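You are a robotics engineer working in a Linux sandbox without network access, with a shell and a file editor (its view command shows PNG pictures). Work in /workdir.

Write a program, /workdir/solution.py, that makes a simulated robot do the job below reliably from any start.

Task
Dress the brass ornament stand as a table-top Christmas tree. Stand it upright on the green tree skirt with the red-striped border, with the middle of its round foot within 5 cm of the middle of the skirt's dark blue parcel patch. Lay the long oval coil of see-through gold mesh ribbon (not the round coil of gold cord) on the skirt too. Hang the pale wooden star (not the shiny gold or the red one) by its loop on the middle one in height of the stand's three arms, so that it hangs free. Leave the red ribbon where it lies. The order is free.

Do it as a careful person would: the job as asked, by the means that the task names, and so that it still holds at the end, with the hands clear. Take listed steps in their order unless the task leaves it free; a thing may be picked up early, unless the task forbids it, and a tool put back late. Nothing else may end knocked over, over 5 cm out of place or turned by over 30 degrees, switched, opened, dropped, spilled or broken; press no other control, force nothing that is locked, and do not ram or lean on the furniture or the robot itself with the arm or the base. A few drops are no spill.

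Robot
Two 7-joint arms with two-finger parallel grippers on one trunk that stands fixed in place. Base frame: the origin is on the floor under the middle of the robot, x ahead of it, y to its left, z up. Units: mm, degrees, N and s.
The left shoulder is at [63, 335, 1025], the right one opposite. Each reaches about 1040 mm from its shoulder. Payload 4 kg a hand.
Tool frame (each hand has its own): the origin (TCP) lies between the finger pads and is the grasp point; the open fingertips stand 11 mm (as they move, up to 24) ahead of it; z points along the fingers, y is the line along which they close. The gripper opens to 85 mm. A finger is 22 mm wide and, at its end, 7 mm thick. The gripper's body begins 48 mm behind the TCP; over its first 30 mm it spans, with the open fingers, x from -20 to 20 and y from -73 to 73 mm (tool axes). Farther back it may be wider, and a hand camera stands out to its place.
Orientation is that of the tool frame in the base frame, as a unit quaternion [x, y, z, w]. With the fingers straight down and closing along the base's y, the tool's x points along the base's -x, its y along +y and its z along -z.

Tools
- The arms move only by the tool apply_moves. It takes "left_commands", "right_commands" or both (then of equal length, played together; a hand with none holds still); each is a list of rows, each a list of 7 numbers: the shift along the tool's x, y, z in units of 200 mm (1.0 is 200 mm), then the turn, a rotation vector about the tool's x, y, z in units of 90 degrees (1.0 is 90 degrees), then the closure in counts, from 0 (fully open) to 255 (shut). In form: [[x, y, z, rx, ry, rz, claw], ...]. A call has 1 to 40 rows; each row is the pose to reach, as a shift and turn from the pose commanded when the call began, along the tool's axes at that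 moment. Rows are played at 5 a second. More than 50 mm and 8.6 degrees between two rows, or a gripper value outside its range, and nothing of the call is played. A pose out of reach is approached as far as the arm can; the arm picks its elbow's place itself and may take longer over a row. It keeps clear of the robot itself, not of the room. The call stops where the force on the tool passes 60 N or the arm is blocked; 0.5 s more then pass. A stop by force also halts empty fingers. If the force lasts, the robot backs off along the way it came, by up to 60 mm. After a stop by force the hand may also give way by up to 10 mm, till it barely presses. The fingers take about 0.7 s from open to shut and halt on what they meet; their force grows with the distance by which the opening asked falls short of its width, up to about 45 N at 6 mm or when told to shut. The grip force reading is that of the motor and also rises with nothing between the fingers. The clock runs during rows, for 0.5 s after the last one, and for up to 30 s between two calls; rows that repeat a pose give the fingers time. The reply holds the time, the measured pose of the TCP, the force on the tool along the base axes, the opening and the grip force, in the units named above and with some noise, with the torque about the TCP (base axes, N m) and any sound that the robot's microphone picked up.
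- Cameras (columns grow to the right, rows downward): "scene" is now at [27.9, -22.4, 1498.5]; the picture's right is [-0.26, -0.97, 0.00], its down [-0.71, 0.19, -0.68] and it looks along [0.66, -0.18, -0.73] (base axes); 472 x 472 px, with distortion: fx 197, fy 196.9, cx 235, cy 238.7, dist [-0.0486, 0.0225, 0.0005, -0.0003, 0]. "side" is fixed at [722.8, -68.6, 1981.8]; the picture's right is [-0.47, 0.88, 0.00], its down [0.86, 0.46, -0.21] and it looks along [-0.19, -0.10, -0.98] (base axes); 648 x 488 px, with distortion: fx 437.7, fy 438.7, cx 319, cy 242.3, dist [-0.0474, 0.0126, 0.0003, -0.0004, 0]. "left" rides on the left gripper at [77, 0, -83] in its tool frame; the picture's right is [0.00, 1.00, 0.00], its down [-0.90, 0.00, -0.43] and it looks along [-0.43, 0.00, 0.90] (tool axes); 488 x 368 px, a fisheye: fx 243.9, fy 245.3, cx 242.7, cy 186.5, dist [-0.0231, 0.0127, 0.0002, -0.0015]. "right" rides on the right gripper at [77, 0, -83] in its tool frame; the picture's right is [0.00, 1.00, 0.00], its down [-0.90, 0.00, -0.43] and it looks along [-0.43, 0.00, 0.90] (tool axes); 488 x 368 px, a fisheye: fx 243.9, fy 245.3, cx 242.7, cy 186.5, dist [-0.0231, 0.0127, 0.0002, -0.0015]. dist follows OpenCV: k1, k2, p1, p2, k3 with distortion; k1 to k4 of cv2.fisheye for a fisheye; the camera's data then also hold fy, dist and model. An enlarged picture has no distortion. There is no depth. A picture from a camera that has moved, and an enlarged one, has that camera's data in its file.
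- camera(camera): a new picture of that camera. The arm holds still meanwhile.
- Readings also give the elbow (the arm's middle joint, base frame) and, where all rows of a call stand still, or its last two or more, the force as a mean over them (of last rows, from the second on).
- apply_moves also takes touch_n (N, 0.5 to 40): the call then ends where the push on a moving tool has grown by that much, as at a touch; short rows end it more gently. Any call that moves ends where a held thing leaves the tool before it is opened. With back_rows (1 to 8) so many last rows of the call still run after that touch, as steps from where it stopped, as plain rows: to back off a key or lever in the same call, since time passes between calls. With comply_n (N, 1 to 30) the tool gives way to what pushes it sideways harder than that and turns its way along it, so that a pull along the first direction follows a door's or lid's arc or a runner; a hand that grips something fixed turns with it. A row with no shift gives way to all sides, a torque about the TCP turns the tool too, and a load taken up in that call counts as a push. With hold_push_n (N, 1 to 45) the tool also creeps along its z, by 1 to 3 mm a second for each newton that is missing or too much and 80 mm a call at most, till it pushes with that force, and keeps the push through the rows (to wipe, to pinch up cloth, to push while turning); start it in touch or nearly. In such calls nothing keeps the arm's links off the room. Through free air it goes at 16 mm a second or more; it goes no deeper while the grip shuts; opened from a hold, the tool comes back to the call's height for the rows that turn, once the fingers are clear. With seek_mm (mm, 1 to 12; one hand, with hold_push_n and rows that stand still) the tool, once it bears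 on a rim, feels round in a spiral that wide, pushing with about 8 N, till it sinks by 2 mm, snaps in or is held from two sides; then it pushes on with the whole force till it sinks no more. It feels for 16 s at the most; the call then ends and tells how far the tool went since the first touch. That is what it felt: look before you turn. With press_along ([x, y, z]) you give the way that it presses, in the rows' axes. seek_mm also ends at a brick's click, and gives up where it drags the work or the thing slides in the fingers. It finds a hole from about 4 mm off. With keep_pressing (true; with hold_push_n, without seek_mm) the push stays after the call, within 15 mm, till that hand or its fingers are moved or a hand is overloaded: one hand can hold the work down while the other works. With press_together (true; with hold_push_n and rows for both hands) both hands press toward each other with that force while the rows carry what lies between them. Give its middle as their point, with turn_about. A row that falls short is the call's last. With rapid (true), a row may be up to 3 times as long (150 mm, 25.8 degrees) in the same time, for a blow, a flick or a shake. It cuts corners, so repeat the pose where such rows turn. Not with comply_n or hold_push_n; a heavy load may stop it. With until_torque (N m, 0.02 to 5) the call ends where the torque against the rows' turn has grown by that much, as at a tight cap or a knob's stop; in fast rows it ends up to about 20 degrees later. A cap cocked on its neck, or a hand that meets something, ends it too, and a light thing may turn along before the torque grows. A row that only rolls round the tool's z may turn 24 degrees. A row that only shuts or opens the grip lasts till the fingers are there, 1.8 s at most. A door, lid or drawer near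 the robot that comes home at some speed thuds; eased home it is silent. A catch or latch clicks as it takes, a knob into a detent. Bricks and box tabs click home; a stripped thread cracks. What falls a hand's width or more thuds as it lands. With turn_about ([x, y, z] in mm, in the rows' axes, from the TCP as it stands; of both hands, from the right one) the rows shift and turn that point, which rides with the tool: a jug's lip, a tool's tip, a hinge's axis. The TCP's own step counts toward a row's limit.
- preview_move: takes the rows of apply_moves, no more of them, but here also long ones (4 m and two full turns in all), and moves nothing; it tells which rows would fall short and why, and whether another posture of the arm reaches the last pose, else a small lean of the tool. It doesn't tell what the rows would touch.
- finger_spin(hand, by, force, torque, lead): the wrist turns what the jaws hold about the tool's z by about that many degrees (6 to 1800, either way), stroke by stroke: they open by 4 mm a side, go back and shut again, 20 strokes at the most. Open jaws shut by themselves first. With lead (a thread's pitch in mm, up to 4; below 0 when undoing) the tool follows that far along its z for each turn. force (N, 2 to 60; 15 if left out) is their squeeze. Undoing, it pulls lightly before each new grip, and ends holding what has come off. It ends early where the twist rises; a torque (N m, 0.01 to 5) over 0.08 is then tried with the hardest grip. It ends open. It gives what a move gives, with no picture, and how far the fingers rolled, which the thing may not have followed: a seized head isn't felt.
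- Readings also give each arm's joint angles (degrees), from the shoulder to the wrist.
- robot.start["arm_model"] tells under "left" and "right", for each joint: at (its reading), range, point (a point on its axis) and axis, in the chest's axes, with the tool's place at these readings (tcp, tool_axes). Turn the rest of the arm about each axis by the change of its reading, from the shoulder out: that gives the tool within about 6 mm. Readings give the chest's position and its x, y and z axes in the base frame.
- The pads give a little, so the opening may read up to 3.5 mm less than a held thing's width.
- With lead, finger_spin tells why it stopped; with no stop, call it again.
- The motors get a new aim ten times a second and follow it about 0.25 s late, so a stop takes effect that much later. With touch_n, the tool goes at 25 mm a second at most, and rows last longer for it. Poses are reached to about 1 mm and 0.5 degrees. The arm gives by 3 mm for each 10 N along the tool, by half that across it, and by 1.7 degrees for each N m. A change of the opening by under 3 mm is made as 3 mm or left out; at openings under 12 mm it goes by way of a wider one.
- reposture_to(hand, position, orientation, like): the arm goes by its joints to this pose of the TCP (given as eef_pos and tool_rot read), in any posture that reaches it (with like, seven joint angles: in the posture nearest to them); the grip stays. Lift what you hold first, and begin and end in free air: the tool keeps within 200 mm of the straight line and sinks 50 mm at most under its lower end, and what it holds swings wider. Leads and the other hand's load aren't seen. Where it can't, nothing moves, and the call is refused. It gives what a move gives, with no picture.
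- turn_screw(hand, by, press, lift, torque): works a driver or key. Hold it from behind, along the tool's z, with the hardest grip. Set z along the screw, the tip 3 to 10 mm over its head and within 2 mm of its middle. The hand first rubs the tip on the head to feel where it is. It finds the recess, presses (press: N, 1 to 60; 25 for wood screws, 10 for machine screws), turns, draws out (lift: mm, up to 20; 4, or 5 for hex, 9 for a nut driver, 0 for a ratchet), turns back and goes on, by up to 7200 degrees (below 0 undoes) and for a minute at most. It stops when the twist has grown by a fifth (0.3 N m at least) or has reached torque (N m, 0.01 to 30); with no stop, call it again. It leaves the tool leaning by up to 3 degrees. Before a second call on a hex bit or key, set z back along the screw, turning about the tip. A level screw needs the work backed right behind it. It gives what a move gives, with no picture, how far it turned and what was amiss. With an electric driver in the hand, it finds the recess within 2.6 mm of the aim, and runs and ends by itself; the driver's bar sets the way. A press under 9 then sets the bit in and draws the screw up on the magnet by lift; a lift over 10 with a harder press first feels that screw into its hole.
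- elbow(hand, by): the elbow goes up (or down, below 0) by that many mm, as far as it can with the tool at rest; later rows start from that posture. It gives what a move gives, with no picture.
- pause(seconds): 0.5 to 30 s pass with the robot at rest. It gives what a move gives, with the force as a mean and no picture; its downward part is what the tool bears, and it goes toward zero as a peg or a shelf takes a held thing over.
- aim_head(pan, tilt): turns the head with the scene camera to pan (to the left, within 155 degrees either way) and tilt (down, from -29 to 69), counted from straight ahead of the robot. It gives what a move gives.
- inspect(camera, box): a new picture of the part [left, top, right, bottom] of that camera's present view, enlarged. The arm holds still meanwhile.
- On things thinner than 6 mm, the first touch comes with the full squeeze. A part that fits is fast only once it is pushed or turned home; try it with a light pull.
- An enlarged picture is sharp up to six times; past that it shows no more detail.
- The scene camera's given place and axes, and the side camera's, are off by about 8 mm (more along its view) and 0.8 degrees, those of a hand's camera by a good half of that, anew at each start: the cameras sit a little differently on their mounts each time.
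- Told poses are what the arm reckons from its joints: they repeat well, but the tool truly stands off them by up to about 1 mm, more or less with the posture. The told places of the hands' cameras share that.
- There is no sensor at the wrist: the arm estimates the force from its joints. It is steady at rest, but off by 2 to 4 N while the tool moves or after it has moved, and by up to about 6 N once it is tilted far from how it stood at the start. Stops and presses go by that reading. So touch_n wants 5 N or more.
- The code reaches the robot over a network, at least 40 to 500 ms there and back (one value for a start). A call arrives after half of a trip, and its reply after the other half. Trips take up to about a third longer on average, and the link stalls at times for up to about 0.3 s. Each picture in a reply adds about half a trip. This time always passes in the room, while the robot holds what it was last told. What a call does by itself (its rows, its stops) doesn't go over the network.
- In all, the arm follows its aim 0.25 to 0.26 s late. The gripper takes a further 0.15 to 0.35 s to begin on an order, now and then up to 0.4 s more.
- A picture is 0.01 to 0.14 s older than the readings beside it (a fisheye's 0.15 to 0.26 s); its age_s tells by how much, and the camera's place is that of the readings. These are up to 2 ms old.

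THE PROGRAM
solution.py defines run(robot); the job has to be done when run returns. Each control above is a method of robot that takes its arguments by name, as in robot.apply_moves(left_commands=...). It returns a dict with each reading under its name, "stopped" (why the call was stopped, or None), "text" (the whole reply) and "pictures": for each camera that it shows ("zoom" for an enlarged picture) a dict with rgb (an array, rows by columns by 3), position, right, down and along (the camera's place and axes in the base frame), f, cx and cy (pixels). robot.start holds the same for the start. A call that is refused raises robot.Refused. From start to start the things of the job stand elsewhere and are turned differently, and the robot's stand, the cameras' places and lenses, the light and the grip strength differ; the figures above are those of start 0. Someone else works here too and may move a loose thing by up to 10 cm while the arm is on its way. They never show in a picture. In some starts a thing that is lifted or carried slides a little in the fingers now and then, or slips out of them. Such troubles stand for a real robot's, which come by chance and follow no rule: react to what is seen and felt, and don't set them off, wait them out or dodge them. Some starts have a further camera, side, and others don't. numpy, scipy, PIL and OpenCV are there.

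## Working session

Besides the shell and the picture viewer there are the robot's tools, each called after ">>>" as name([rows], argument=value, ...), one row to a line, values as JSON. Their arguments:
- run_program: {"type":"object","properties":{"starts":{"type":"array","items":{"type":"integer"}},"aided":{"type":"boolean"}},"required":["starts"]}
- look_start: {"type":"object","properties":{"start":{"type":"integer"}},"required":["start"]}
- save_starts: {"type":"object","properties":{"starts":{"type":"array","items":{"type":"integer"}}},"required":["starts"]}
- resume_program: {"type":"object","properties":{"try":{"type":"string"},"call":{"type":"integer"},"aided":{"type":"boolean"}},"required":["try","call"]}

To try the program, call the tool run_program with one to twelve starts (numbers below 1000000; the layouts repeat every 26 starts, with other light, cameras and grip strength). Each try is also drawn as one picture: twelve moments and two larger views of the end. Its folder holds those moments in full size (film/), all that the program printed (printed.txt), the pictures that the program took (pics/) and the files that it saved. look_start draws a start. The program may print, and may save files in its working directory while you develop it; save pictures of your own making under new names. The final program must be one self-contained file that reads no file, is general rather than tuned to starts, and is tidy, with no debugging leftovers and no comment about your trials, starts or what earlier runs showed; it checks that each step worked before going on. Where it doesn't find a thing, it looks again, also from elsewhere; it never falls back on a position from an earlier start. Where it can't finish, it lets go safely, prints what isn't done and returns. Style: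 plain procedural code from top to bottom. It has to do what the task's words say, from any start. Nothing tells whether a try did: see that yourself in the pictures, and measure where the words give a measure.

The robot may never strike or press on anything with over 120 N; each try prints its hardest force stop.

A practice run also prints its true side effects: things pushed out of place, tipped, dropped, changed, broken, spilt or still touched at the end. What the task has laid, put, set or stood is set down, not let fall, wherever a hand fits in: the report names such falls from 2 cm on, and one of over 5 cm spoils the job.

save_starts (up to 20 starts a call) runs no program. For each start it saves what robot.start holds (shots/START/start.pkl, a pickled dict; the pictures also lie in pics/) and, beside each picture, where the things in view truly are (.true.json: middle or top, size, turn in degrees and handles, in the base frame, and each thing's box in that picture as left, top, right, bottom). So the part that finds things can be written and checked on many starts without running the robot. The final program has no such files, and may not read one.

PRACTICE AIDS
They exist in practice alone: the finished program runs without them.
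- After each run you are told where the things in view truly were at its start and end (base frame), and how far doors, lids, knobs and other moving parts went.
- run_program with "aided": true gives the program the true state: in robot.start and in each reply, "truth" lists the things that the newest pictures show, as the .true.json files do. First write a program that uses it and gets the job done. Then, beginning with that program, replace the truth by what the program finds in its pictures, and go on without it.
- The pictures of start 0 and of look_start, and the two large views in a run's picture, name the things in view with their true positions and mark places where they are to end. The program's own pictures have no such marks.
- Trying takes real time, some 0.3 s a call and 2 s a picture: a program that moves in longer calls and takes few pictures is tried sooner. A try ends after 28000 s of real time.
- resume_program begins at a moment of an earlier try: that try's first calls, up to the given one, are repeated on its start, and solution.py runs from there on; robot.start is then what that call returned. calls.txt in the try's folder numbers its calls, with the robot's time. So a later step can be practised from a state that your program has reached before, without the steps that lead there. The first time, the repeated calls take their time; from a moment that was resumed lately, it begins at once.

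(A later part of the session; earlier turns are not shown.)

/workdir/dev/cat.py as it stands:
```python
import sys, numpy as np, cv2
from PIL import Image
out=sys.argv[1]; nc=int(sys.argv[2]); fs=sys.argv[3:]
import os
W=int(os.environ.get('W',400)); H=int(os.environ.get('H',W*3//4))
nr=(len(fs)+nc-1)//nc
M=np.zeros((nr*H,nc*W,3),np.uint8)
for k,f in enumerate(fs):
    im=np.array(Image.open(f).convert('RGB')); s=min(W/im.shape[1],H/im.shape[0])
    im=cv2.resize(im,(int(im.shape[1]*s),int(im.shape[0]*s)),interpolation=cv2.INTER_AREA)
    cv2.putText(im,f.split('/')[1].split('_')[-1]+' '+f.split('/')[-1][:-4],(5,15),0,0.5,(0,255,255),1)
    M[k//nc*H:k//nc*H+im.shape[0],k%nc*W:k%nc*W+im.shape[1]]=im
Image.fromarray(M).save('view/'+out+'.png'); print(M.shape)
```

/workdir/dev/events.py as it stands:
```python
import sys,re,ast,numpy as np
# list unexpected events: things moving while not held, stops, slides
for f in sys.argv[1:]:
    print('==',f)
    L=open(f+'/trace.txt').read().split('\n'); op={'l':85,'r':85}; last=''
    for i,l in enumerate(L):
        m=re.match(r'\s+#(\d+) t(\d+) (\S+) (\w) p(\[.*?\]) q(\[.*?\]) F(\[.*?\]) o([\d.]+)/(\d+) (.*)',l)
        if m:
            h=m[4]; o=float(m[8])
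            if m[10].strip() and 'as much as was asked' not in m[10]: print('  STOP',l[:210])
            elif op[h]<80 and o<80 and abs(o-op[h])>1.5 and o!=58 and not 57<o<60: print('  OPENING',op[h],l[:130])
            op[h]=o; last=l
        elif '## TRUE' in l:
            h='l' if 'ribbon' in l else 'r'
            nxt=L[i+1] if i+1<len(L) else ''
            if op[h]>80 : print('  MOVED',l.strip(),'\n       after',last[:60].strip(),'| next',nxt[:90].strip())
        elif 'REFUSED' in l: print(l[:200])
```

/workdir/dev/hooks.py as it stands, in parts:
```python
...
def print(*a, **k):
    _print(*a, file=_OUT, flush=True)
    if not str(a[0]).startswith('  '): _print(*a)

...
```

>>> run_program(starts=[27,34,36,48], aided=true)

```text
start 27: the program ran to its end; ended at 383 s after 180 calls; force stops 0; side effects: none; picture: runs/013_start27/film.png
truly, at the start (base frame, mm): brass ornament stand middle [462.0, -524.0, 952.0], turned -170.0 degrees; tree skirt middle [726.0, -35.0, 766.0], its own corners [[579.0, -186.0, 771.0], [580.0, -186.0, 776.0], [579.0, -186.0, 762.0], [579.0, -186.0, 767.0]], 26% lying open; gold wired mesh ribbon middle [708.0, 281.0, 792.0], its own corners [[570.0, 275.0, 760.0], [570.0, 275.0, 823.0], [731.0, 342.0, 823.0], [731.0, 342.0, 760.0]], 14% lying open; wooden star ornament middle [430.0, -203.0, 764.0], turned 180.0 degrees; middle arm of the stand top [485.0, -584.0, 1022.0], turned 35.0 degrees
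truly, at the end (base frame, mm): brass ornament stand middle [709.0, 39.0, 962.0], turned 145.0 degrees; tree skirt middle [726.0, -34.0, 766.0], its own corners [[579.0, -186.0, 771.0], [580.0, -185.0, 776.0], [579.0, -186.0, 762.0], [579.0, -186.0, 767.0]], 26% lying open; gold wired mesh ribbon middle [720.0, -159.0, 805.0], its own corners [[614.0, -70.0, 772.0], [613.0, -72.0, 835.0], [774.0, -127.0, 833.0], [769.0, -134.0, 771.0]], 16% lying open; wooden star ornament middle [606.0, -246.0, 774.0], turned -15.0 degrees; middle arm of the stand top [682.0, -20.0, 1032.0], turned -10.0 degrees
truly, parts that move: right back drawer slides from 0 (shut) to 320 (open) mm: 0 at the start, 0 to 0 on the way, 0 at the end; middle back drawer slides from 0 (shut) to 320 (open) mm: 0 at the start, 0 to 0 on the way, 0 at the end
ribbon True
stand True
star False
cpu 30 s

start 34: the program ran to its end; ended at 222 s after 112 calls; force stops 0; side effects: none; picture: runs/013_start34/film.png
truly, at the start (base frame, mm): brass ornament stand middle [619.0, -361.0, 952.0], turned -66.0 degrees; tree skirt middle [726.0, 65.0, 766.0], its own corners [[579.0, -86.0, 771.0], [580.0, -86.0, 776.0], [579.0, -86.0, 762.0], [579.0, -86.0, 767.0]], 26% lying open; gold wired mesh ribbon middle [708.0, 381.0, 792.0], its own corners [[570.0, 375.0, 760.0], [570.0, 375.0, 823.0], [731.0, 442.0, 823.0], [731.0, 442.0, 760.0]], 14% lying open; wooden star ornament middle [430.0, -103.0, 764.0], turned 180.0 degrees; middle arm of the stand top [671.0, -324.0, 1022.0], turned 139.0 degrees
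truly, at the end (base frame, mm): brass ornament stand middle [690.0, 138.0, 962.0], turned 76.0 degrees; tree skirt middle [726.0, 65.0, 766.0], its own corners [[579.0, -86.0, 771.0], [580.0, -86.0, 776.0], [579.0, -86.0, 762.0], [579.0, -86.0, 767.0]], 26% lying open; gold wired mesh ribbon middle [721.0, -58.0, 805.0], its own corners [[614.0, 28.0, 771.0], [613.0, 27.0, 834.0], [773.0, -25.0, 833.0], [768.0, -31.0, 771.0]], 16% lying open; wooden star ornament middle [623.0, 142.0, 978.0], turned -82.0 degrees; middle arm of the stand top [625.0, 142.0, 1032.0], turned -79.0 degrees
truly, parts that move: right back drawer slides from 0 (shut) to 320 (open) mm: 0 at the start, 0 to 0 on the way, 0 at the end; middle back drawer slides from 0 (shut) to 320 (open) mm: 0 at the start, 0 to 0 on the way, 0 at the end
ribbon True
stand True
star True
cpu 18 s

start 36: the program ran to its end; ended at 266 s after 113 calls; force stops 0; side effects: none; picture: runs/013_start36/film.png
truly, at the start (base frame, mm): brass ornament stand middle [648.0, -441.0, 952.0], turned -120.0 degrees; tree skirt middle [726.0, 15.0, 766.0], its own corners [[579.0, -136.0, 771.0], [580.0, -136.0, 776.0], [579.0, -136.0, 762.0], [579.0, -136.0, 767.0]], 26% lying open; gold wired mesh ribbon middle [708.0, 331.0, 792.0], its own corners [[570.0, 325.0, 760.0], [570.0, 325.0, 823.0], [731.0, 392.0, 823.0], [731.0, 392.0, 760.0]], 14% lying open; wooden star ornament middle [430.0, -153.0, 764.0], turned 180.0 degrees; middle arm of the stand top [709.0, -463.0, 1022.0], turned 85.0 degrees
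truly, at the end (base frame, mm): brass ornament stand middle [711.0, 93.0, 962.0], turned 156.0 degrees; tree skirt middle [726.0, 15.0, 766.0], its own corners [[579.0, -136.0, 771.0], [580.0, -136.0, 776.0], [579.0, -136.0, 762.0], [579.0, -136.0, 767.0]], 26% lying open; gold wired mesh ribbon middle [680.0, -91.0, 806.0], its own corners [[587.0, 10.0, 774.0], [583.0, 5.0, 837.0], [734.0, -64.0, 833.0], [730.0, -71.0, 771.0]], 16% lying open; wooden star ornament middle [695.0, 13.0, 978.0], turned -2.0 degrees; middle arm of the stand top [695.0, 30.0, 1032.0], turned 1.0 degrees
truly, parts that move: right back drawer slides from 0 (shut) to 320 (open) mm: 0 at the start, 0 to 0 on the way, 0 at the end; middle back drawer slides from 0 (shut) to 320 (open) mm: 0 at the start, 0 to 0 on the way, 0 at the end
ribbon True
stand True
star True
cpu 18 s

start 48: the program ran to its end; ended at 218 s after 111 calls; force stops 0; side effects: none; picture: runs/013_start48/film.png
truly, at the start (base frame, mm): brass ornament stand middle [471.0, -336.0, 952.0], turned 3.0 degrees; tree skirt middle [726.0, 15.0, 766.0], its own corners [[579.0, -136.0, 771.0], [580.0, -136.0, 776.0], [579.0, -136.0, 762.0], [579.0, -136.0, 767.0]], 26% lying open; gold wired mesh ribbon middle [708.0, 331.0, 792.0], its own corners [[570.0, 325.0, 760.0], [570.0, 325.0, 823.0], [731.0, 392.0, 823.0], [731.0, 392.0, 760.0]], 14% lying open; wooden star ornament middle [430.0, -153.0, 764.0], turned 180.0 degrees; middle arm of the stand top [456.0, -274.0, 1022.0], turned -152.0 degrees
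truly, at the end (base frame, mm): brass ornament stand middle [704.0, 88.0, 963.0], turned 129.0 degrees; tree skirt middle [726.0, 15.0, 766.0], its own corners [[579.0, -136.0, 771.0], [580.0, -136.0, 776.0], [579.0, -136.0, 762.0], [579.0, -136.0, 767.0]], 26% lying open; gold wired mesh ribbon middle [680.0, -91.0, 806.0], its own corners [[588.0, 11.0, 774.0], [584.0, 7.0, 836.0], [733.0, -63.0, 833.0], [729.0, -70.0, 771.0]], 17% lying open; wooden star ornament middle [661.0, 37.0, 978.0], turned -28.0 degrees; middle arm of the stand top [662.0, 39.0, 1032.0], turned -26.0 degrees
truly, parts that move: right back drawer slides from 0 (shut) to 320 (open) mm: 0 at the start, 0 to 0 on the way, 0 at the end; middle back drawer slides from 0 (shut) to 320 (open) mm: 0 at the start, 0 to 0 on the way, 0 at the end
ribbon True
stand True
star True
cpu 18 s
```

```bash
cd /workdir && python3 dev/events.py runs/013_start*; grep -h "held star" runs/013*/trace.txt; grep -h -A2 "o7[0-9]\.[0-9]/" runs/013_start34/trace.txt | cut -c1-130 | head -20
```

```text
== runs/013_start27
  STOP    #105 t247 repost r p[626, -207, 948] q[2, 36, 20, 119, 72, -63, -68] F[-0.4, 1.2, 1.0] o25.2/1 stopped (right hand): the held thing left the tool; the commanded pose is now the measured one 
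  MOVED ## TRUE 121 wooden star ornament [607.0, -265.0, 772.0] -> [611.0, -263.0, 772.0] 1.0 100 
       after #120 t271 apply_ r p[609, -287, 775] q[28, 56, 44, 84, 13 | next #121 t274 apply_ r p[609, -288, 783] q[28, 55, 44, 84, 138, -58, -49] F[-4.8, -0.7, 11.
  MOVED ## TRUE 136 wooden star ornament [611.0, -264.0, 772.0] -> [615.0, -263.0, 772.0] 6.0 100 
       after #135 t298 apply_ r p[615, -285, 775] q[28, 56, 44, 83, 13 | next #136 t301 apply_ r p[616, -286, 783] q[28, 56, 44, 82, 138, -59, -45] F[-7.0, -0.3, 12.
  MOVED ## TRUE 151 wooden star ornament [615.0, -262.0, 772.0] -> [619.0, -261.0, 773.0] 10.0 100 
       after #150 t326 apply_ r p[621, -284, 776] q[27, 57, 43, 81, 13 | next #151 t328 apply_ r p[622, -285, 783] q[27, 56, 44, 81, 138, -60, -41] F[-4.1, 0.4, 12.5
  MOVED ## TRUE 166 wooden star ornament [612.0, -259.0, 793.0] -> [602.0, -256.0, 792.0] -106.0 113 
       after #164 t350 apply_ r p[594, -272, 815] q[31, 51, 45, 86, 14 | next #166 t352 apply_ r p[594, -272, 795] q[31, 52, 44, 87, 139, -57, -111] F[-0.8, 0.6, -0.
  MOVED ## TRUE 169 wooden star ornament [602.0, -256.0, 792.0] -> [608.0, -247.0, 774.0] -11.0 103 
       after #168 t355 apply_ r p[595, -272, 794] q[31, 53, 44, 87, 13 | next #169 t358 apply_ r p[595, -272, 794] q[31, 53, 44, 87, 139, -57, -111] F[-1.3, 0.3, -1.
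== runs/013_start34
== runs/013_start36
== runs/013_start48
      held star centre in tool [20.3  3.3  7.2] -79.0 5
      held star centre in tool [21.8  3.   7.4] -79.0 5
      held star centre in tool [22.3  3.7 -1.2] 0.0 7
      held star centre in tool [21.7  3.7 -8.1] 0.0 7
      held star centre in tool [20.1  2.1  8.5] -26.0 5
      held star centre in tool [19.8  2.1  7.7] -26.0 5
   #80 t170 apply_ r p[426, -80, 776] q[7, 49, -44, 106, 48, 45, -148] F[-0.2, -1.5, 3.4] o76.0/41  
      ## TRUE 81 wooden star ornament [430.0, -103.0, 764.0] -> [430.0, -104.0, 858.0] -180.0 90
   #81 t173 apply_ r p[426, -82, 870] q[2, 41, -51, 101, 37, 57, -140] F[-1.6, -0.6, -0.7] o76.0/40  
      ## TRUE 82 wooden star ornament [430.0, -104.0, 858.0] -> [462.0, -92.0, 941.0] -151.0 67
   #82 t175 repost r p[447, -72, 942] q[21, 32, -45, 102, 54, 69, -136] F[0.0, 2.5, -1.0] o76.0/40  
      ## TRUE 83 wooden star ornament [462.0, -92.0, 941.0] -> [560.0, -50.0, 962.0] -117.0 34
   #83 t178 repost r p[540, -40, 948] q[39, 42, -29, 106, 90, 76, -138] F[-1.8, 3.6, 0.0] o76.0/40  
      ## TRUE 84 wooden star ornament [560.0, -50.0, 962.0] -> [541.0, 126.0, 996.0] -79.0 5
   #84 t181 repost r p[532, 120, 975] q[56, 51, -15, 110, 125, 83, -139] F[-3.5, 4.3, 1.2] o76.0/40  
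      held star centre in tool [20.3  3.3  7.2] -79.0 5
      ## TRUE 87 wooden star ornament [540.0, 125.0, 995.0] -> [555.0, 126.0, 996.0] -79.0 5
   #87 t182 apply_ r p[547, 121, 975] q[55, 51, -15, 109, 126, 82, -138] F[-3.3, 4.1, -0.3] o76.0/40  
      held star centre in tool [21.8  3.   7.4] -79.0 5
      ## TRUE 90 wooden star ornament [555.0, 127.0, 996.0] -> [570.0, 131.0, 996.0] -79.0 6
   #90 t183 apply_ r p[561, 126, 976] q[54, 52, -14, 107, 127, 80, -137] F[-3.7, 4.6, 1.0] o76.0/40  
      ## TRUE 92 wooden star ornament [570.0, 131.0, 996.0] -> [619.0, 140.0, 996.0] -79.0 5
   #92 t187 apply_ r p[611, 134, 976] q[50, 54, -13, 100, 130, 74, -135] F[-3.7, 3.2, 1.0] o76.0/40  
      ## TRUE 94 wooden star ornament [619.0, 140.0, 996.0] -> [619.0, 140.0, 979.0] -79.0 5
   #94 t189 apply_ r p[610, 135, 958] q[50, 56, -13, 100, 131, 76, -136] F[-4.1, 3.8, 2.9] o76.0/40  
      ## TRUE 96 wooden star ornament [619.0, 140.0, 979.0] -> [623.0, 142.0, 978.0] -82.0 0
```

```bash
cd /workdir && grep -A45 "o7[0-9]\.[0-9]/" runs/013_start36/trace.txt | cut -c1-130 | head -26; echo; grep -B8 -A2 "held thing" runs/013_start27/trace.txt | cut -c1-130 | head -14; python3 dev/cat.py a 3 $(ls runs/013_start36/pics/*.png | tail -14 | head -9)
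```

```text
   #83 t204 apply_ r p[426, -131, 775] q[30, 38, 3, 112, -4, 30, -96] F[-0.8, 1.2, -0.9] o75.9/31  
      ## TRUE 84 wooden star ornament [430.0, -153.0, 764.0] -> [429.0, -154.0, 859.0] 179.0 90
   #84 t207 apply_ r p[425, -131, 870] q[32, 27, 5, 108, -3, 46, -98] F[-0.2, -0.1, -2.1] o75.9/30  
      ## TRUE 85 wooden star ornament [429.0, -154.0, 859.0] -> [494.0, -389.0, 1062.0] -164.0 98
   #85 t213 repost r p[484, -370, 1071] q[-6, 14, 7, 86, -11, 79, -40] F[0.0, 0.6, -1.3] o75.9/30  
      ## TRUE 86 wooden star ornament [494.0, -389.0, 1062.0] -> [569.0, -274.0, 1022.0] -120.0 105
   #86 t216 repost r p[547, -269, 1027] q[-8, 28, 0, 78, -26, 80, 4] F[-1.0, -1.6, -0.6] o75.6/29  
      ## TRUE 87 wooden star ornament [569.0, -274.0, 1022.0] -> [620.0, -167.0, 1001.0] -72.0 86
   #87 t219 repost r p[599, -176, 997] q[-8, 42, -4, 71, -42, 82, 50] F[-1.4, -2.0, -1.5] o75.6/29  
      ## TRUE 88 wooden star ornament [620.0, -167.0, 1001.0] -> [659.0, -96.0, 1001.0] -15.0 48
   #88 t223 repost r p[648, -104, 983] q[-10, 56, -11, 64, -56, 82, 96] F[0.8, -0.9, -2.4] o75.6/29  
      ## TRUE 89 wooden star ornament [659.0, -96.0, 1001.0] -> [698.0, -65.0, 998.0] 0.0 7
   #89 t226 repost r p[701, -66, 976] q[-10, 69, -15, 56, -71, 84, 141] F[1.5, -1.3, -3.1] o75.6/29  
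      held star centre in tool [22.3  3.7 -1.2] 0.0 7
      ## TRUE 92 wooden star ornament [698.0, -65.0, 998.0] -> [699.0, -56.0, 997.0] 0.0 7
   #92 t229 apply_ r p[702, -51, 975] q[-9, 69, -16, 56, -71, 82, 142] F[0.6, -2.5, -3.9] o75.6/29  
      held star centre in tool [21.7  3.7 -8.1] 0.0 7
      ## TRUE 95 wooden star ornament [699.0, -57.0, 997.0] -> [698.0, -43.0, 997.0] 0.0 7
   #95 t231 apply_ r p[701, -36, 976] q[-7, 69, -15, 58, -73, 81, 142] F[1.9, -2.5, -3.1] o75.6/29  
      ## TRUE 97 wooden star ornament [698.0, -43.0, 997.0] -> [697.0, 8.0, 998.0] 0.0 7
   #97 t235 apply_ r p[700, 14, 977] q[-3, 69, -16, 57, -74, 78, 142] F[2.4, -2.5, -4.0] o75.6/29  
      ## TRUE 99 wooden star ornament [697.0, 8.0, 998.0] -> [697.0, 8.0, 981.0] 0.0 7
   #99 t238 apply_ r p[700, 14, 959] q[-3, 71, -16, 56, -74, 77, 143] F[1.5, -1.3, -2.8] o75.6/29  
      ## TRUE 101 wooden star ornament [697.0, 8.0, 981.0] -> [695.0, 13.0, 978.0] -2.0 0
   #101 t241 apply_ r p[700, 14, 959] q[-3, 71, -16, 56, -74, 77, 143] F[1.5, -1.4, -2.7] o85.0/0  
   #102 t244 apply_ r p[702, -96, 958] q[-12, 71, -14, 55, -70, 87, 143] F[2.1, 0.2, -3.8] o85.0/0  

   #101 t235 apply_ r p[426, -181, 775] q[24, 36, 3, 116, -4, 28, -90] F[0.0, -0.1, -2.1] o76.0/20  
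      ## TRUE 102 wooden star ornament [430.0, -204.0, 764.0] -> [430.0, -203.0, 858.0] 180.0 91
   #102 t238 apply_ r p[426, -181, 869] q[25, 25, 4, 111, -3, 44, -91] F[-0.5, 0.7, -2.4] o76.0/20  
      ## TRUE 103 wooden star ornament [430.0, -203.0, 858.0] -> [619.0, -283.0, 878.0] -158.0 81
   #103 t241 repost r p[612, -270, 881] q[19, 29, 12, 114, 18, 7, -79] F[-0.7, 0.9, -1.4] o76.0/19  
      ## TRUE 104 wooden star ornament [619.0, -283.0, 878.0] -> [697.0, -270.0, 924.0] -118.0 67
   #104 t244 repost r p[684, -263, 922] q[12, 33, 17, 116, 48, -30, -77] F[-0.8, -1.4, -0.9] o76.0/19  
      ## TRUE 105 wooden star ornament [697.0, -270.0, 924.0] -> [608.0, -257.0, 793.0] -4.0 78
   #105 t247 repost r p[626, -207, 948] q[2, 36, 20, 119, 72, -63, -68] F[-0.4, 1.2, 1.0] o25.2/1 stopped (right hand): the held t
      ## TRUE 106 wooden star ornament [608.0, -257.0, 793.0] -> [607.0, -265.0, 772.0] -3.0 100
   #106 t249 apply_ r p[625, -207, 947] q[2, 36, 20, 119, 72, -62, -68] F[-0.2, 2.6, -1.8] o84.8/0  
(900, 1200, 3)
```

View /workdir/view/a.png

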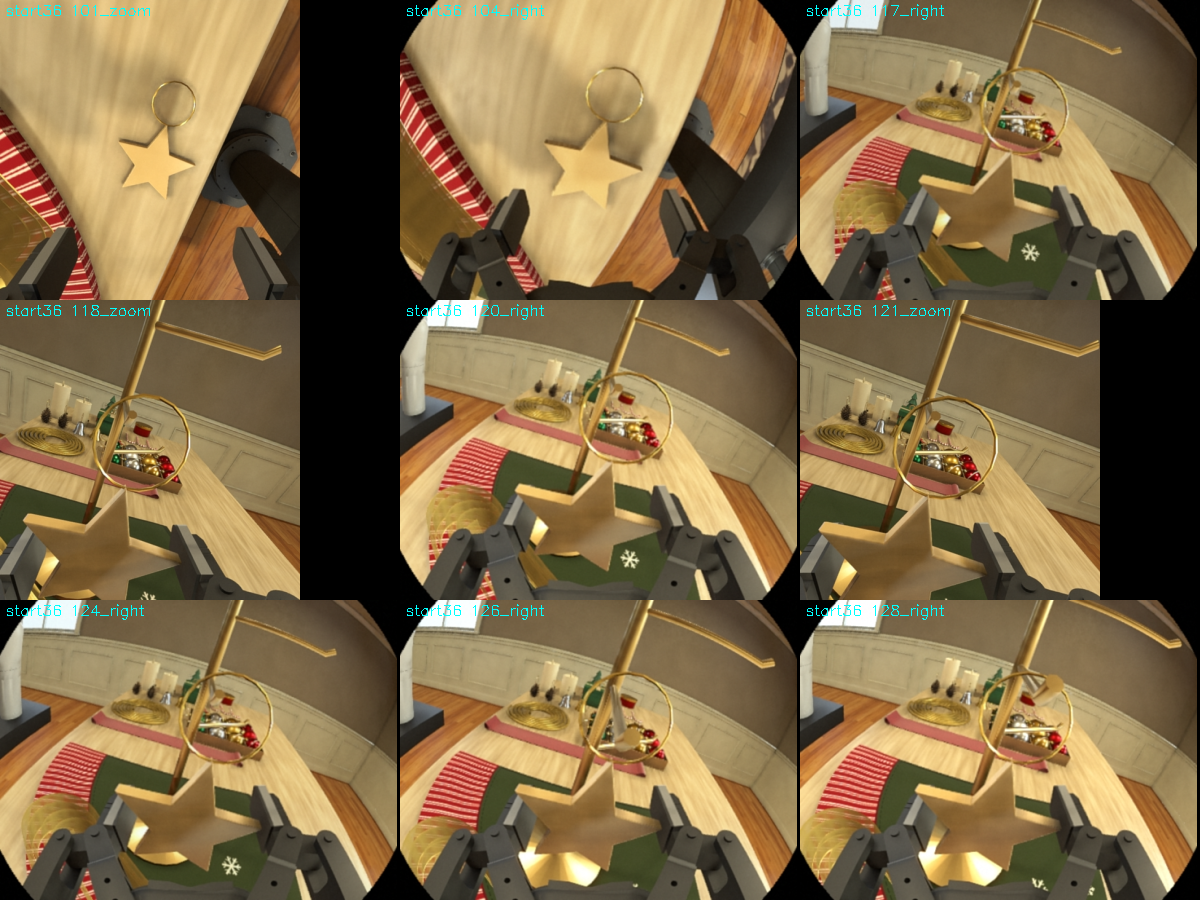

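```bash
cd /workdir && cat > dev/slides.py <<'E'
import sys,re,ast,numpy as np
for f in sys.argv[1:]:
    L=open(f+'/trace.txt').read().split('\n'); out=[]; pend=None; g={}
    for l in L:
        m=re.match(r'\s+## TRUE (\d+) (.*?) (\[.*?\]) -> (\[.*?\]) (\S+) (\S+)',l)
        if m: pend=(m[2],np.array(ast.literal_eval(m[4])),m[6]); continue
        m=re.match(r'\s+#(\d+) t(\d+) (\S+) (\w) p(\[.*?\]) q(\[.*?\]) F(\[.*?\]) o([\d.]+)/(\d+) (.*)',l)
        if m:
            p=np.array(ast.literal_eval(m[5])); o=float(m[8])
            if pend and 'stand' in pend[0]: out.append('%.0f/%.0f/%s'%(pend[1][2]-p[2],np.hypot(*(pend[1]-p)[:2]),pend[2]))
            k='coil' if 1<o<5 else 'stand' if 8<o<15 else 'star' if 62<o<80 else None
            if k: g.setdefault(k,m[9])
            pend=None
    print(f[5:],g,' '.join(out))
E
python3 dev/slides.py runs/012* runs/013*
```

```text
012_start27 {'coil': '20', 'stand': '20', 'star': '20'} 107/18/0 108/17/0 108/18/0 108/18/0 107/18/0 108/18/0 108/18/0
012_start29 {'coil': '31', 'stand': '32', 'star': '32'} 107/17/0 101/18/0 101/19/0 102/19/0
012_start32 {'coil': '24', 'stand': '24', 'star': '24'} 108/18/0 108/18/0 108/18/0 108/18/0
012_start33 {'coil': '39', 'stand': '39', 'star': '39'} 108/18/1 109/17/0 108/21/2
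012_start34 {'coil': '40', 'stand': '40', 'star': '41'} 107/18/1 101/18/0 101/19/0 101/19/0
012_start35 {'coil': '35', 'stand': '35', 'star': '35'} 108/17/0 109/17/0 108/18/0 108/17/0 108/18/0 107/18/0 108/19/1 107/19/0
012_start36 {'coil': '30', 'stand': '31', 'star': '30'} 108/17/0 101/17/1 101/17/1 102/16/0
012_start37 {'coil': '31', 'stand': '32', 'star': '32'} 107/17/0 94/17/1 93/16/1 93/18/1 94/16/1 108/17/0 101/16/0 101/16/0
012_start39 {'coil': '41', 'stand': '41', 'star': '41'} 107/16/1 108/17/0 107/17/0 107/17/0
012_start42 {'coil': '41', 'stand': '41', 'star': '41'} 107/18/0 107/18/0 106/18/0 107/18/0 107/19/0 107/17/0 107/18/0
012_start43 {'coil': '44', 'stand': '44', 'star': '45'} 107/17/0 110/18/0 109/18/0 109/18/0
012_start47 {'coil': '29', 'stand': '29', 'star': '28'} 107/18/0 107/17/0 107/18/0 107/17/0 107/17/0
013_start27 {'coil': '20', 'stand': '19', 'star': '20'} 108/17/0 100/18/0 101/18/0 101/18/0 108/18/0 109/19/0 109/19/0
013_start34 {'coil': '41', 'stand': '41', 'star': '41'} 108/17/0 101/17/0 101/18/0 101/19/0
013_start36 {'coil': '31', 'stand': '31', 'star': '31'} 107/17/0 107/17/1 107/17/0 107/17/0
013_start48 {'coil': '24', 'stand': '24', 'star': '24'} 107/16/0 107/16/0 100/17/0 101/16/0
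```

```bash
cd /workdir; ls; wc -l sol/* dev/*.py; cat sol/p1_move.py
```

```text
dev
pics
runs
shots
sol
solution.py
start0
view
  322 sol/p1_move.py
  362 sol/p3_job.py
   52 dev/base.py
   13 dev/cat.py
   17 dev/events.py
   33 dev/ex1.py
   37 dev/ex2.py
   72 dev/ex3.py
   74 dev/ex4.py
   39 dev/ex5.py
   50 dev/hooks.py
   21 dev/kin.py
   50 dev/kin2.py
   15 dev/mont.py
   14 dev/slides.py
   33 dev/stub_see.py
    9 dev/summ.py
   12 dev/t1.py
   28 dev/t2.py
    5 dev/t3.py
   53 dev/t4.py
   30 dev/t5.py
   20 dev/t6.py
   45 dev/vis.py
 1406 total
"""Dress the brass ornament stand as a table-top Christmas tree.

The left hand lays the mesh ribbon on the skirt, beside the parcel patch. The right hand carries
the stand onto the patch, turning it so that its middle arm can be reached, and then threads the
wooden star's loop over this arm. Things are found by fitting their outlines to the pictures.
Units are mm and degrees, in the robot's base frame unless a comment says otherwise.
"""
import cv2
import numpy as np
from scipy.spatial.transform import Rotation, Slerp

UP = np.array([0.0, 0.0, 1.0])
OPEN, SHUT = 0, 255
TRIES = 5

# The stand, from the middle of its foot's underside.
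FOOT_RADIUS, FOOT_RIM, POLE_RADIUS, STAND_HEIGHT = 75.0, 8.0, 7.0, 385.0
STAND_ARMS = ((130.0, 199.0), (0.0, 259.0), (65.0, 329.0))   # bearing from the middle arm, height
ARM_RADIUS, ARM_LENGTH, ARM_TIP = 3.0, 100.0, (108.0, 10.0)  # the upturned tip: reach, rise
# The star, from its middle, with x toward the loop.
STAR_POINT, STAR_NOTCH, STAR_THICK, LOOP_AT, LOOP_RADIUS = 42.0, 18.0, 8.0, 61.0, 18.3
# The ribbon's coil: half the length of its straight part, the radii of its ends, its height.
COIL_STRAIGHT, COIL_OUTER, COIL_INNER, COIL_HEIGHT = 150.0, 59.0, 30.0, 63.0
SKIRT_THICK = 10.0

# A hand, in its tool frame: the camera's place, the open fingertips' lead, and balls that cover it.
CAMERA_AT, FINGERTIP = np.array([77.0, 0.0, -83.0]), 10.5
# The star is held between one point and the opposite side: its turn, its middle and its loop in the tool frame.
HELD_TURN, HELD_STAR, HELD_LOOP = 18.0, np.array([0.0, -4.0, 11.0]), np.array([58.0, 14.9, 11.0])
HAND_BALLS = np.array([[0, 0, -250, 52], [0, 0, -200, 48], [0, 0, -150, 46], [0, 0, -110, 44], [50, 28, -165, 30],
                       [50, -28, -165, 30], [80, 0, -97, 27], [0, 48, -62, 28], [0, -48, -62, 28],
                       [0, 48, -25, 20], [0, -48, -25, 20], [0, 46, 3, 12], [0, -46, 3, 12]], float)

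now = {}     # the latest readings, each hand's grip order and the arms' geometry
world = {}   # what has been seen: the table's height and the places of the things


# ---------------------------------------------------------------- geometry and kinematics

def heading(bearing):
    a = np.radians(bearing)
    return np.stack([np.cos(a), np.sin(a), np.zeros_like(a)], -1)


def bearing_of(v):
    return np.degrees(np.arctan2(v[..., 1], v[..., 0]))


def wrap(angle):
    return (angle + 180.0) % 360.0 - 180.0


def unit(v):
    return v / (np.linalg.norm(v, axis=-1, keepdims=True) + 1e-12)


def aim(bearing, dip, roll=0.0):
    """Tool axes with the fingers along a bearing, dipped below level, and the camera on top but for a roll."""
    ahead, dip = heading(bearing), np.radians(dip)[..., None]
    z = ahead * np.cos(dip) - UP * np.sin(dip)
    x = ahead * np.sin(dip) + UP * np.cos(dip)
    return np.stack([x, np.cross(z, x), z], -1) @ Rotation.from_euler("z", roll, degrees=True).as_matrix()


def segment_distance(points, a, b):
    t = np.clip(((points - a) * (b - a)).sum(-1) / (((b - a) ** 2).sum(-1) + 1e-9), 0, 1)
    return np.linalg.norm(points - a - t[..., None] * (b - a), axis=-1)


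def learn_arms(start):
    axes, origin = np.array(start["chest axes"], float).T, np.array(start["chest position"], float)
    for hand, m in start["arm_model"].items():
        u, _, vt = np.linalg.svd(axes @ np.array(m["tool_axes"]).T)
        now[hand + " arm"] = dict(at=np.array(m["at"]), range=np.array(m["range"]), rot=u @ vt,
                                  axis=unit(np.array(m["axis"]) @ axes.T), tcp=axes @ m["tcp"] + origin,
                                  point=np.array(m["point"]) @ axes.T + origin)


def shoulder(hand):
    return now[hand + " arm"]["point"][1]


def forward(hand, q):
    """Tool places, tool axes, joint places and joint axes for rows of joint angles."""
    arm, q = now[hand + " arm"], np.atleast_2d(q)
    rot, shift, points, axes = np.tile(np.eye(3), (len(q), 1, 1)), np.zeros((len(q), 3)), [], []
    for i in range(7):
        points.append(rot @ arm["point"][i] + shift)
        axes.append(rot @ arm["axis"][i])
        k, a = np.cross(np.eye(3), arm["axis"][i]), np.radians(q[:, i] - arm["at"][i])[:, None, None]
        rot = rot @ (np.eye(3) + np.sin(a) * k + (1 - np.cos(a)) * (k @ k))
        shift = points[-1] - rot @ arm["point"][i]
    return rot @ arm["tcp"] + shift, rot @ arm["rot"], np.stack(points, 1), np.stack(axes, 1)


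def inverse(hand, q, place, rot, steps):
    """Least joint motion from q toward tool poses, as the arm itself moves; tells which got there."""
    q = np.array(np.atleast_2d(q), float)
    for step in range(steps + 1):
        tcp, tool, points, axes = forward(hand, q)
        turn = Rotation.from_matrix(rot @ tool.transpose(0, 2, 1)).as_rotvec()
        error = np.concatenate([(place - tcp) / 1000, turn], 1)
        if step == steps:
            return q, np.linalg.norm(error, axis=1) < 3e-3
        jac = np.concatenate([np.cross(axes, tcp[:, None] - points) / 1000, axes], 2)
        dq = np.degrees(jac @ np.linalg.solve(jac.transpose(0, 2, 1) @ jac + 1e-5 * np.eye(6), error[..., None]))[..., 0]
        q += dq * np.minimum(1, 20 / (np.abs(dq).max(1, keepdims=True) + 1e-9))


def slack(hand, q):
    """Degrees left to the nearest joint limit, to a stretched elbow or to a straight wrist."""
    low, high = now[hand + " arm"]["range"].T
    room = np.minimum(q - low, high - q).min(-1)
    return np.minimum(np.minimum(room, q[..., 3] - 15), np.abs(q[..., 5]))


def arm_balls(hand, q):
    tcp, tool, points, _ = forward(hand, q)
    links = [points[:, a] + t * (points[:, b] - points[:, a]) for a, b in ((1, 3), (3, 5)) for t in (0.25, 0.5, 0.75, 1)]
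    hand_balls = tcp[:, None] + HAND_BALLS[:, :3] @ tool.transpose(0, 2, 1)
    return np.concatenate([np.stack(links, 1), hand_balls], 1), np.r_[[62.0] * len(links), HAND_BALLS[:, 3]]


def clearance(hand, q, stand_margin=None, links_only=False):
    """Least gap between an arm and the table top, the coil, the robot and (given a margin) the stand."""
    centres, radii = arm_balls(hand, q)
    if links_only:
        centres, radii = centres[:, :12], radii[:12]
    gap = np.maximum(centres[..., 2] - world["table"] - SKIRT_THICK, shoulder(hand)[0] + 150 - centres[..., 0])
    gap = np.minimum(gap, np.hypot(centres[..., 0], centres[..., 1]) - 110)
    plate = np.abs(centres - (shoulder("left") + shoulder("right")) / 2 + [60, 0, 160]) - [130, 440, 30]
    gap = np.minimum(gap, np.linalg.norm(np.maximum(plate, 0), axis=-1))
    other = "left" if hand == "right" else "right"
    others, other_radii = arm_balls(other, joints(other))
    gap = np.minimum(gap, (np.linalg.norm(centres[:, :, None] - others[0], axis=-1) - other_radii).min(-1) - 20)
    if world.get("coil") is not None:
        above = centres[..., 2] - world["coil"][2] - COIL_HEIGHT
        gap = np.minimum(gap, np.maximum(coil_distance(world["coil"], centres), above))
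    if stand_margin is not None and world.get("stand") is not None:
        for a, b, radius in stand_rods(world["stand"][None]):
            gap = np.minimum(gap, segment_distance(centres, a[0], b[0]) - radius - stand_margin)
    return (gap - radii).min(-1)


def coil_axis(coil):
    half = COIL_STRAIGHT * heading(coil[3])
    return coil[:3] - half, coil[:3] + half


def coil_distance(coil, places):
    """How far places lie outside a coil (x, y, z, bearing), seen from above."""
    return segment_distance(places[..., :2], *(end[:2] for end in coil_axis(coil))) - COIL_OUTER


def stand_rods(poses):
    """The pole, the arms and their tips as (end, end, radius), for rows of x, y, z, middle arm's bearing."""
    foot = poses[:, :3]
    rods = [(foot + 40 * UP, foot + (STAND_HEIGHT - 10) * UP, POLE_RADIUS)]
    for bearing, height in STAND_ARMS:
        root, out = foot + height * UP, heading(poses[:, 3] + bearing)
        rods.append((root + POLE_RADIUS * out, root + ARM_LENGTH * out, ARM_RADIUS))
        rods.append((root + ARM_LENGTH * out, root + ARM_TIP[0] * out + ARM_TIP[1] * UP, ARM_RADIUS))
    return rods


def postures(hand, places, rots, each=24):
    """Elbow-up postures that reach tool poses, with the number of the pose that each one reaches."""
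    places, rots = np.reshape(places, (-1, 3)), np.reshape(rots, (-1, 3, 3))
    index = np.repeat(np.arange(len(places)), each)
    wrist = places - 310 * rots[:, :, 2] - shoulder(hand)
    q = np.random.default_rng(0).uniform(-1, 1, (len(index), 7)) * [30, 20, 50, 20, 140, 90, 120] + [0, 45, 0, 90, 0, 0, 0]
    q[:, 0] += (bearing_of(wrist) * np.sign(now[hand + " arm"]["axis"][0, 2]))[index] + 0.6 * q[:, 2]
    q, reached = inverse(hand, q, places[index], rots[index], 25)
    q = wrap(q)
    good = reached & (slack(hand, q) > 4) & (np.abs(q[:, 2]) < 85) & (q[:, 1] > -35) & (np.abs(q[:, 0]) < 140)
    return q[good], index[good]


def rehearse(hand, q, route, dip, roll=0.0, stand_margin=None):
    """Follow straight tool paths (place, bearing; one or a row each) from postures q; gives the ease of each.

    The ease is the least of the joints' slack and of the links' clearance on the way.
    """
    ease, ones = slack(hand, q), np.ones(len(q))
    for (p0, b0), (p1, b1) in zip(route, route[1:]) if len(q) else ():
        count = int(max(1, np.max(np.linalg.norm(p1 - p0, axis=-1)) / 45, np.max(np.abs(b1 - b0)) / 9))
        for t in np.arange(1, count + 1) / count:
            before, (q, reached) = q, inverse(hand, q, p0 + t * (p1 - p0), aim((b0 + t * (b1 - b0)) * ones, dip, roll), 3)
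            reached &= (q[:, 5] * before[:, 5] > 0) & (np.abs(q - before).max(1) < 30)
            gap = clearance(hand, q, stand_margin, links_only=True)
            ease = np.minimum(ease, np.where(reached, np.minimum(slack(hand, q), gap + 15), -90))
    return ease


# ---------------------------------------------------------------- moving

def keep(reply):
    now.update(reply)
    return reply


def joints(hand):
    return np.array(now[hand + "_joint angles"], float)


def tool_pose(hand):
    return np.array(now[hand + "_eef_pos"], float), Rotation.from_quat(now[hand + "_tool_rot"]).as_matrix()


def glide(robot, hand, poses, speed=150.0, touch=None):
    """Take the tool along straight lines through poses, easing in and out; tells whether it got through."""
    places, rots = (np.array(part) for part in zip(tool_pose(hand), *poses))
    rots = Rotation.from_matrix(rots)
    lengths, turns = np.linalg.norm(np.diff(places, axis=0), axis=1), (rots[:-1].inv() * rots[1:]).magnitude()
    marks = np.cumsum(np.r_[0, np.maximum(7.5 * lengths / speed, np.degrees(turns) / 4.5) + 1e-3])
    t = np.linspace(0, 1, int(max(np.ceil(marks[-1]), 2)) + 1)[1:]
    t = np.minimum(t * t * (3 - 2 * t), 1) * marks[-1]
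    path, attitudes = np.stack([np.interp(t, marks, c) for c in places.T], 1), Slerp(marks, rots)(t)
    for first in range(0, len(t), 40):
        here, axes = tool_pose(hand)
        shifts = (path[first:first + 40] - here) @ axes / 200
        spins = (Rotation.from_matrix(axes.T) * attitudes[first:first + 40]).as_rotvec(degrees=True) / 90
        rows = [[*shift, *spin, now[hand + " grip"]] for shift, spin in zip(shifts.tolist(), spins.tolist())]
        if keep(robot.apply_moves(**{hand + "_commands": rows}, **({"touch_n": touch} if touch else {})))["stopped"]:
            return False
        if np.linalg.norm(tool_pose(hand)[0] - path[:first + 40][-1]) > 6:
            return False
    return True


def move(robot, hand, place, rot=None, speed=150.0, touch=None):
    return glide(robot, hand, [(place, tool_pose(hand)[1] if rot is None else rot)], speed, touch)


def shift_by(robot, hand, shift, speed=150.0, touch=None):
    return move(robot, hand, tool_pose(hand)[0] + shift, speed=speed, touch=touch)


def set_grip(robot, hand, closure):
    """Open or shut the fingers; gives the opening that they come to."""
    now[hand + " grip"] = closure
    keep(robot.apply_moves(**{hand + "_commands": [[0, 0, 0, 0, 0, 0, closure]] * 3}))
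    return now[hand + "_opening"]


def load(robot, hand):
    """The downward force that the resting tool bears."""
    return -keep(robot.pause(seconds=0.6))[hand + "_contact_force"][2]


def route_gaps(hand, starts, ends, carrying, farthest):
    """The clearances along joint-space lines. Beyond the farthest x, things of no concern may stand."""
    t = np.linspace(0, 1, 17)[1:, None, None]
    q = (starts + t * (ends - starts)).reshape(-1, 7)
    tcp, tool, _, _ = forward(hand, q)
    gap = np.minimum(clearance(hand, q, stand_margin=0), np.maximum(farthest - tcp[:, 0], tcp[:, 2] - world["table"] - 280))
    if carrying:   # the star is to stay low, over the table and clear of the stand
        loop = tcp + tool @ HELD_LOOP
        gap = np.minimum(gap, np.minimum(tcp[:, 0] - world["star"][0] + 70, world["table"] + 380 - tcp[:, 2]))
        gap = np.minimum(gap, loop[:, 2] - world["table"] - COIL_HEIGHT)
        for a, b, radius in stand_rods(world["stand"][None]):
            gap = np.minimum(gap, segment_distance(loop, a[0], b[0]) - radius - 20)
    return gap.reshape(16, -1)


def plan_route(hand, goal, carrying):
    """The cost of a way to a posture through free air, and its postures, last first."""
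    start, rng = joints(hand), np.random.default_rng(1)
    low, high = now[hand + " arm"]["range"].T
    blend = start + rng.uniform(0, 1, (300, 1)) * (goal - start)
    spread = rng.uniform(0.1, 1, (300, 1)) * rng.normal(size=(300, 7)) * [30, 25, 30, 25, 40, 40, 30]
    vias = np.vstack([(start + goal) / 2, np.clip(blend + spread - [0, 8, 0, 0, 0, 0, 0], low + 10, high - 10)])
    ends = np.array([start, goal])
    farthest, cost, least = forward(hand, ends)[0][:, 0].max() + 90, 0, np.inf
    for leg in ((start, vias), (vias, goal)):
        gaps = route_gaps(hand, *leg, carrying, farthest)
        cost += np.linalg.norm(leg[1] - leg[0], axis=1) * (1 + np.mean((np.maximum(120 - gaps, 0) / 50) ** 2, axis=0))
        least = np.minimum(least, gaps.min(0))
    needed = min(25, route_gaps(hand, ends, ends, carrying, farthest).min() - 4)
    cost[0] *= 0.85
    cost = np.where(least < min(needed, 5), np.inf, cost + 30 * np.maximum(needed - least, 0))
    best = np.argmin(cost)
    return cost[best], [goal] if best == 0 else [goal, vias[best]]


def travel(robot, hand, goals, merits=(0.0,), carrying=False):
    """Take the arm by its joints to one of some postures, weighing their merits against the ways there."""
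    goals, merits, routes = np.reshape(goals, (-1, 7)), np.array(merits, float), []
    while len(routes) < 3 and merits.max(initial=-np.inf) > -np.inf:
        best = np.argmax(merits)
        cost, way = plan_route(hand, goals[best], carrying)
        routes.append((0.04 * cost - merits[best], way))
        merits[np.abs(goals - goals[best]).max(1) < 60] = -np.inf
    cost, pending = min(routes, key=lambda route: route[0], default=(np.inf, []))
    while pending and cost < np.inf:
        start, q = joints(hand), pending[-1]
        reach = np.abs(q - start).max()
        if reach < 60:
            tcp, tool, _, _ = forward(hand, q)
            try:
                reply = robot.reposture_to(hand=hand, position=tcp[0].tolist(), like=q.tolist(),
                                           orientation=Rotation.from_matrix(tool[0]).as_quat().tolist())
                if keep(reply)["stopped"]:
                    return False
                pending.pop()
                continue
            except robot.Refused:
                if reach < 12:
                    return False
        pending.append((start + q) / 2)
    return cost < np.inf


def comfort(hand, q):
    return np.minimum(slack(hand, q), 30) - 0.2 * np.abs(q[:, 2]) - 0.04 * np.abs(q - joints(hand)).sum(1)


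def go_to(robot, hand, places, rots):
    """Take the empty hand to whichever of some poses it reaches in a near and comfortable posture."""
    q, _ = postures(hand, places, rots, each=80 if np.ndim(places) == 1 else 14)
    gaps = clearance(hand, q, 0) if len(q) else np.zeros(0)
    return travel(robot, hand, q, np.where(gaps > 10, comfort(hand, q) + 0.6 * np.minimum(gaps, 100), -np.inf))
```

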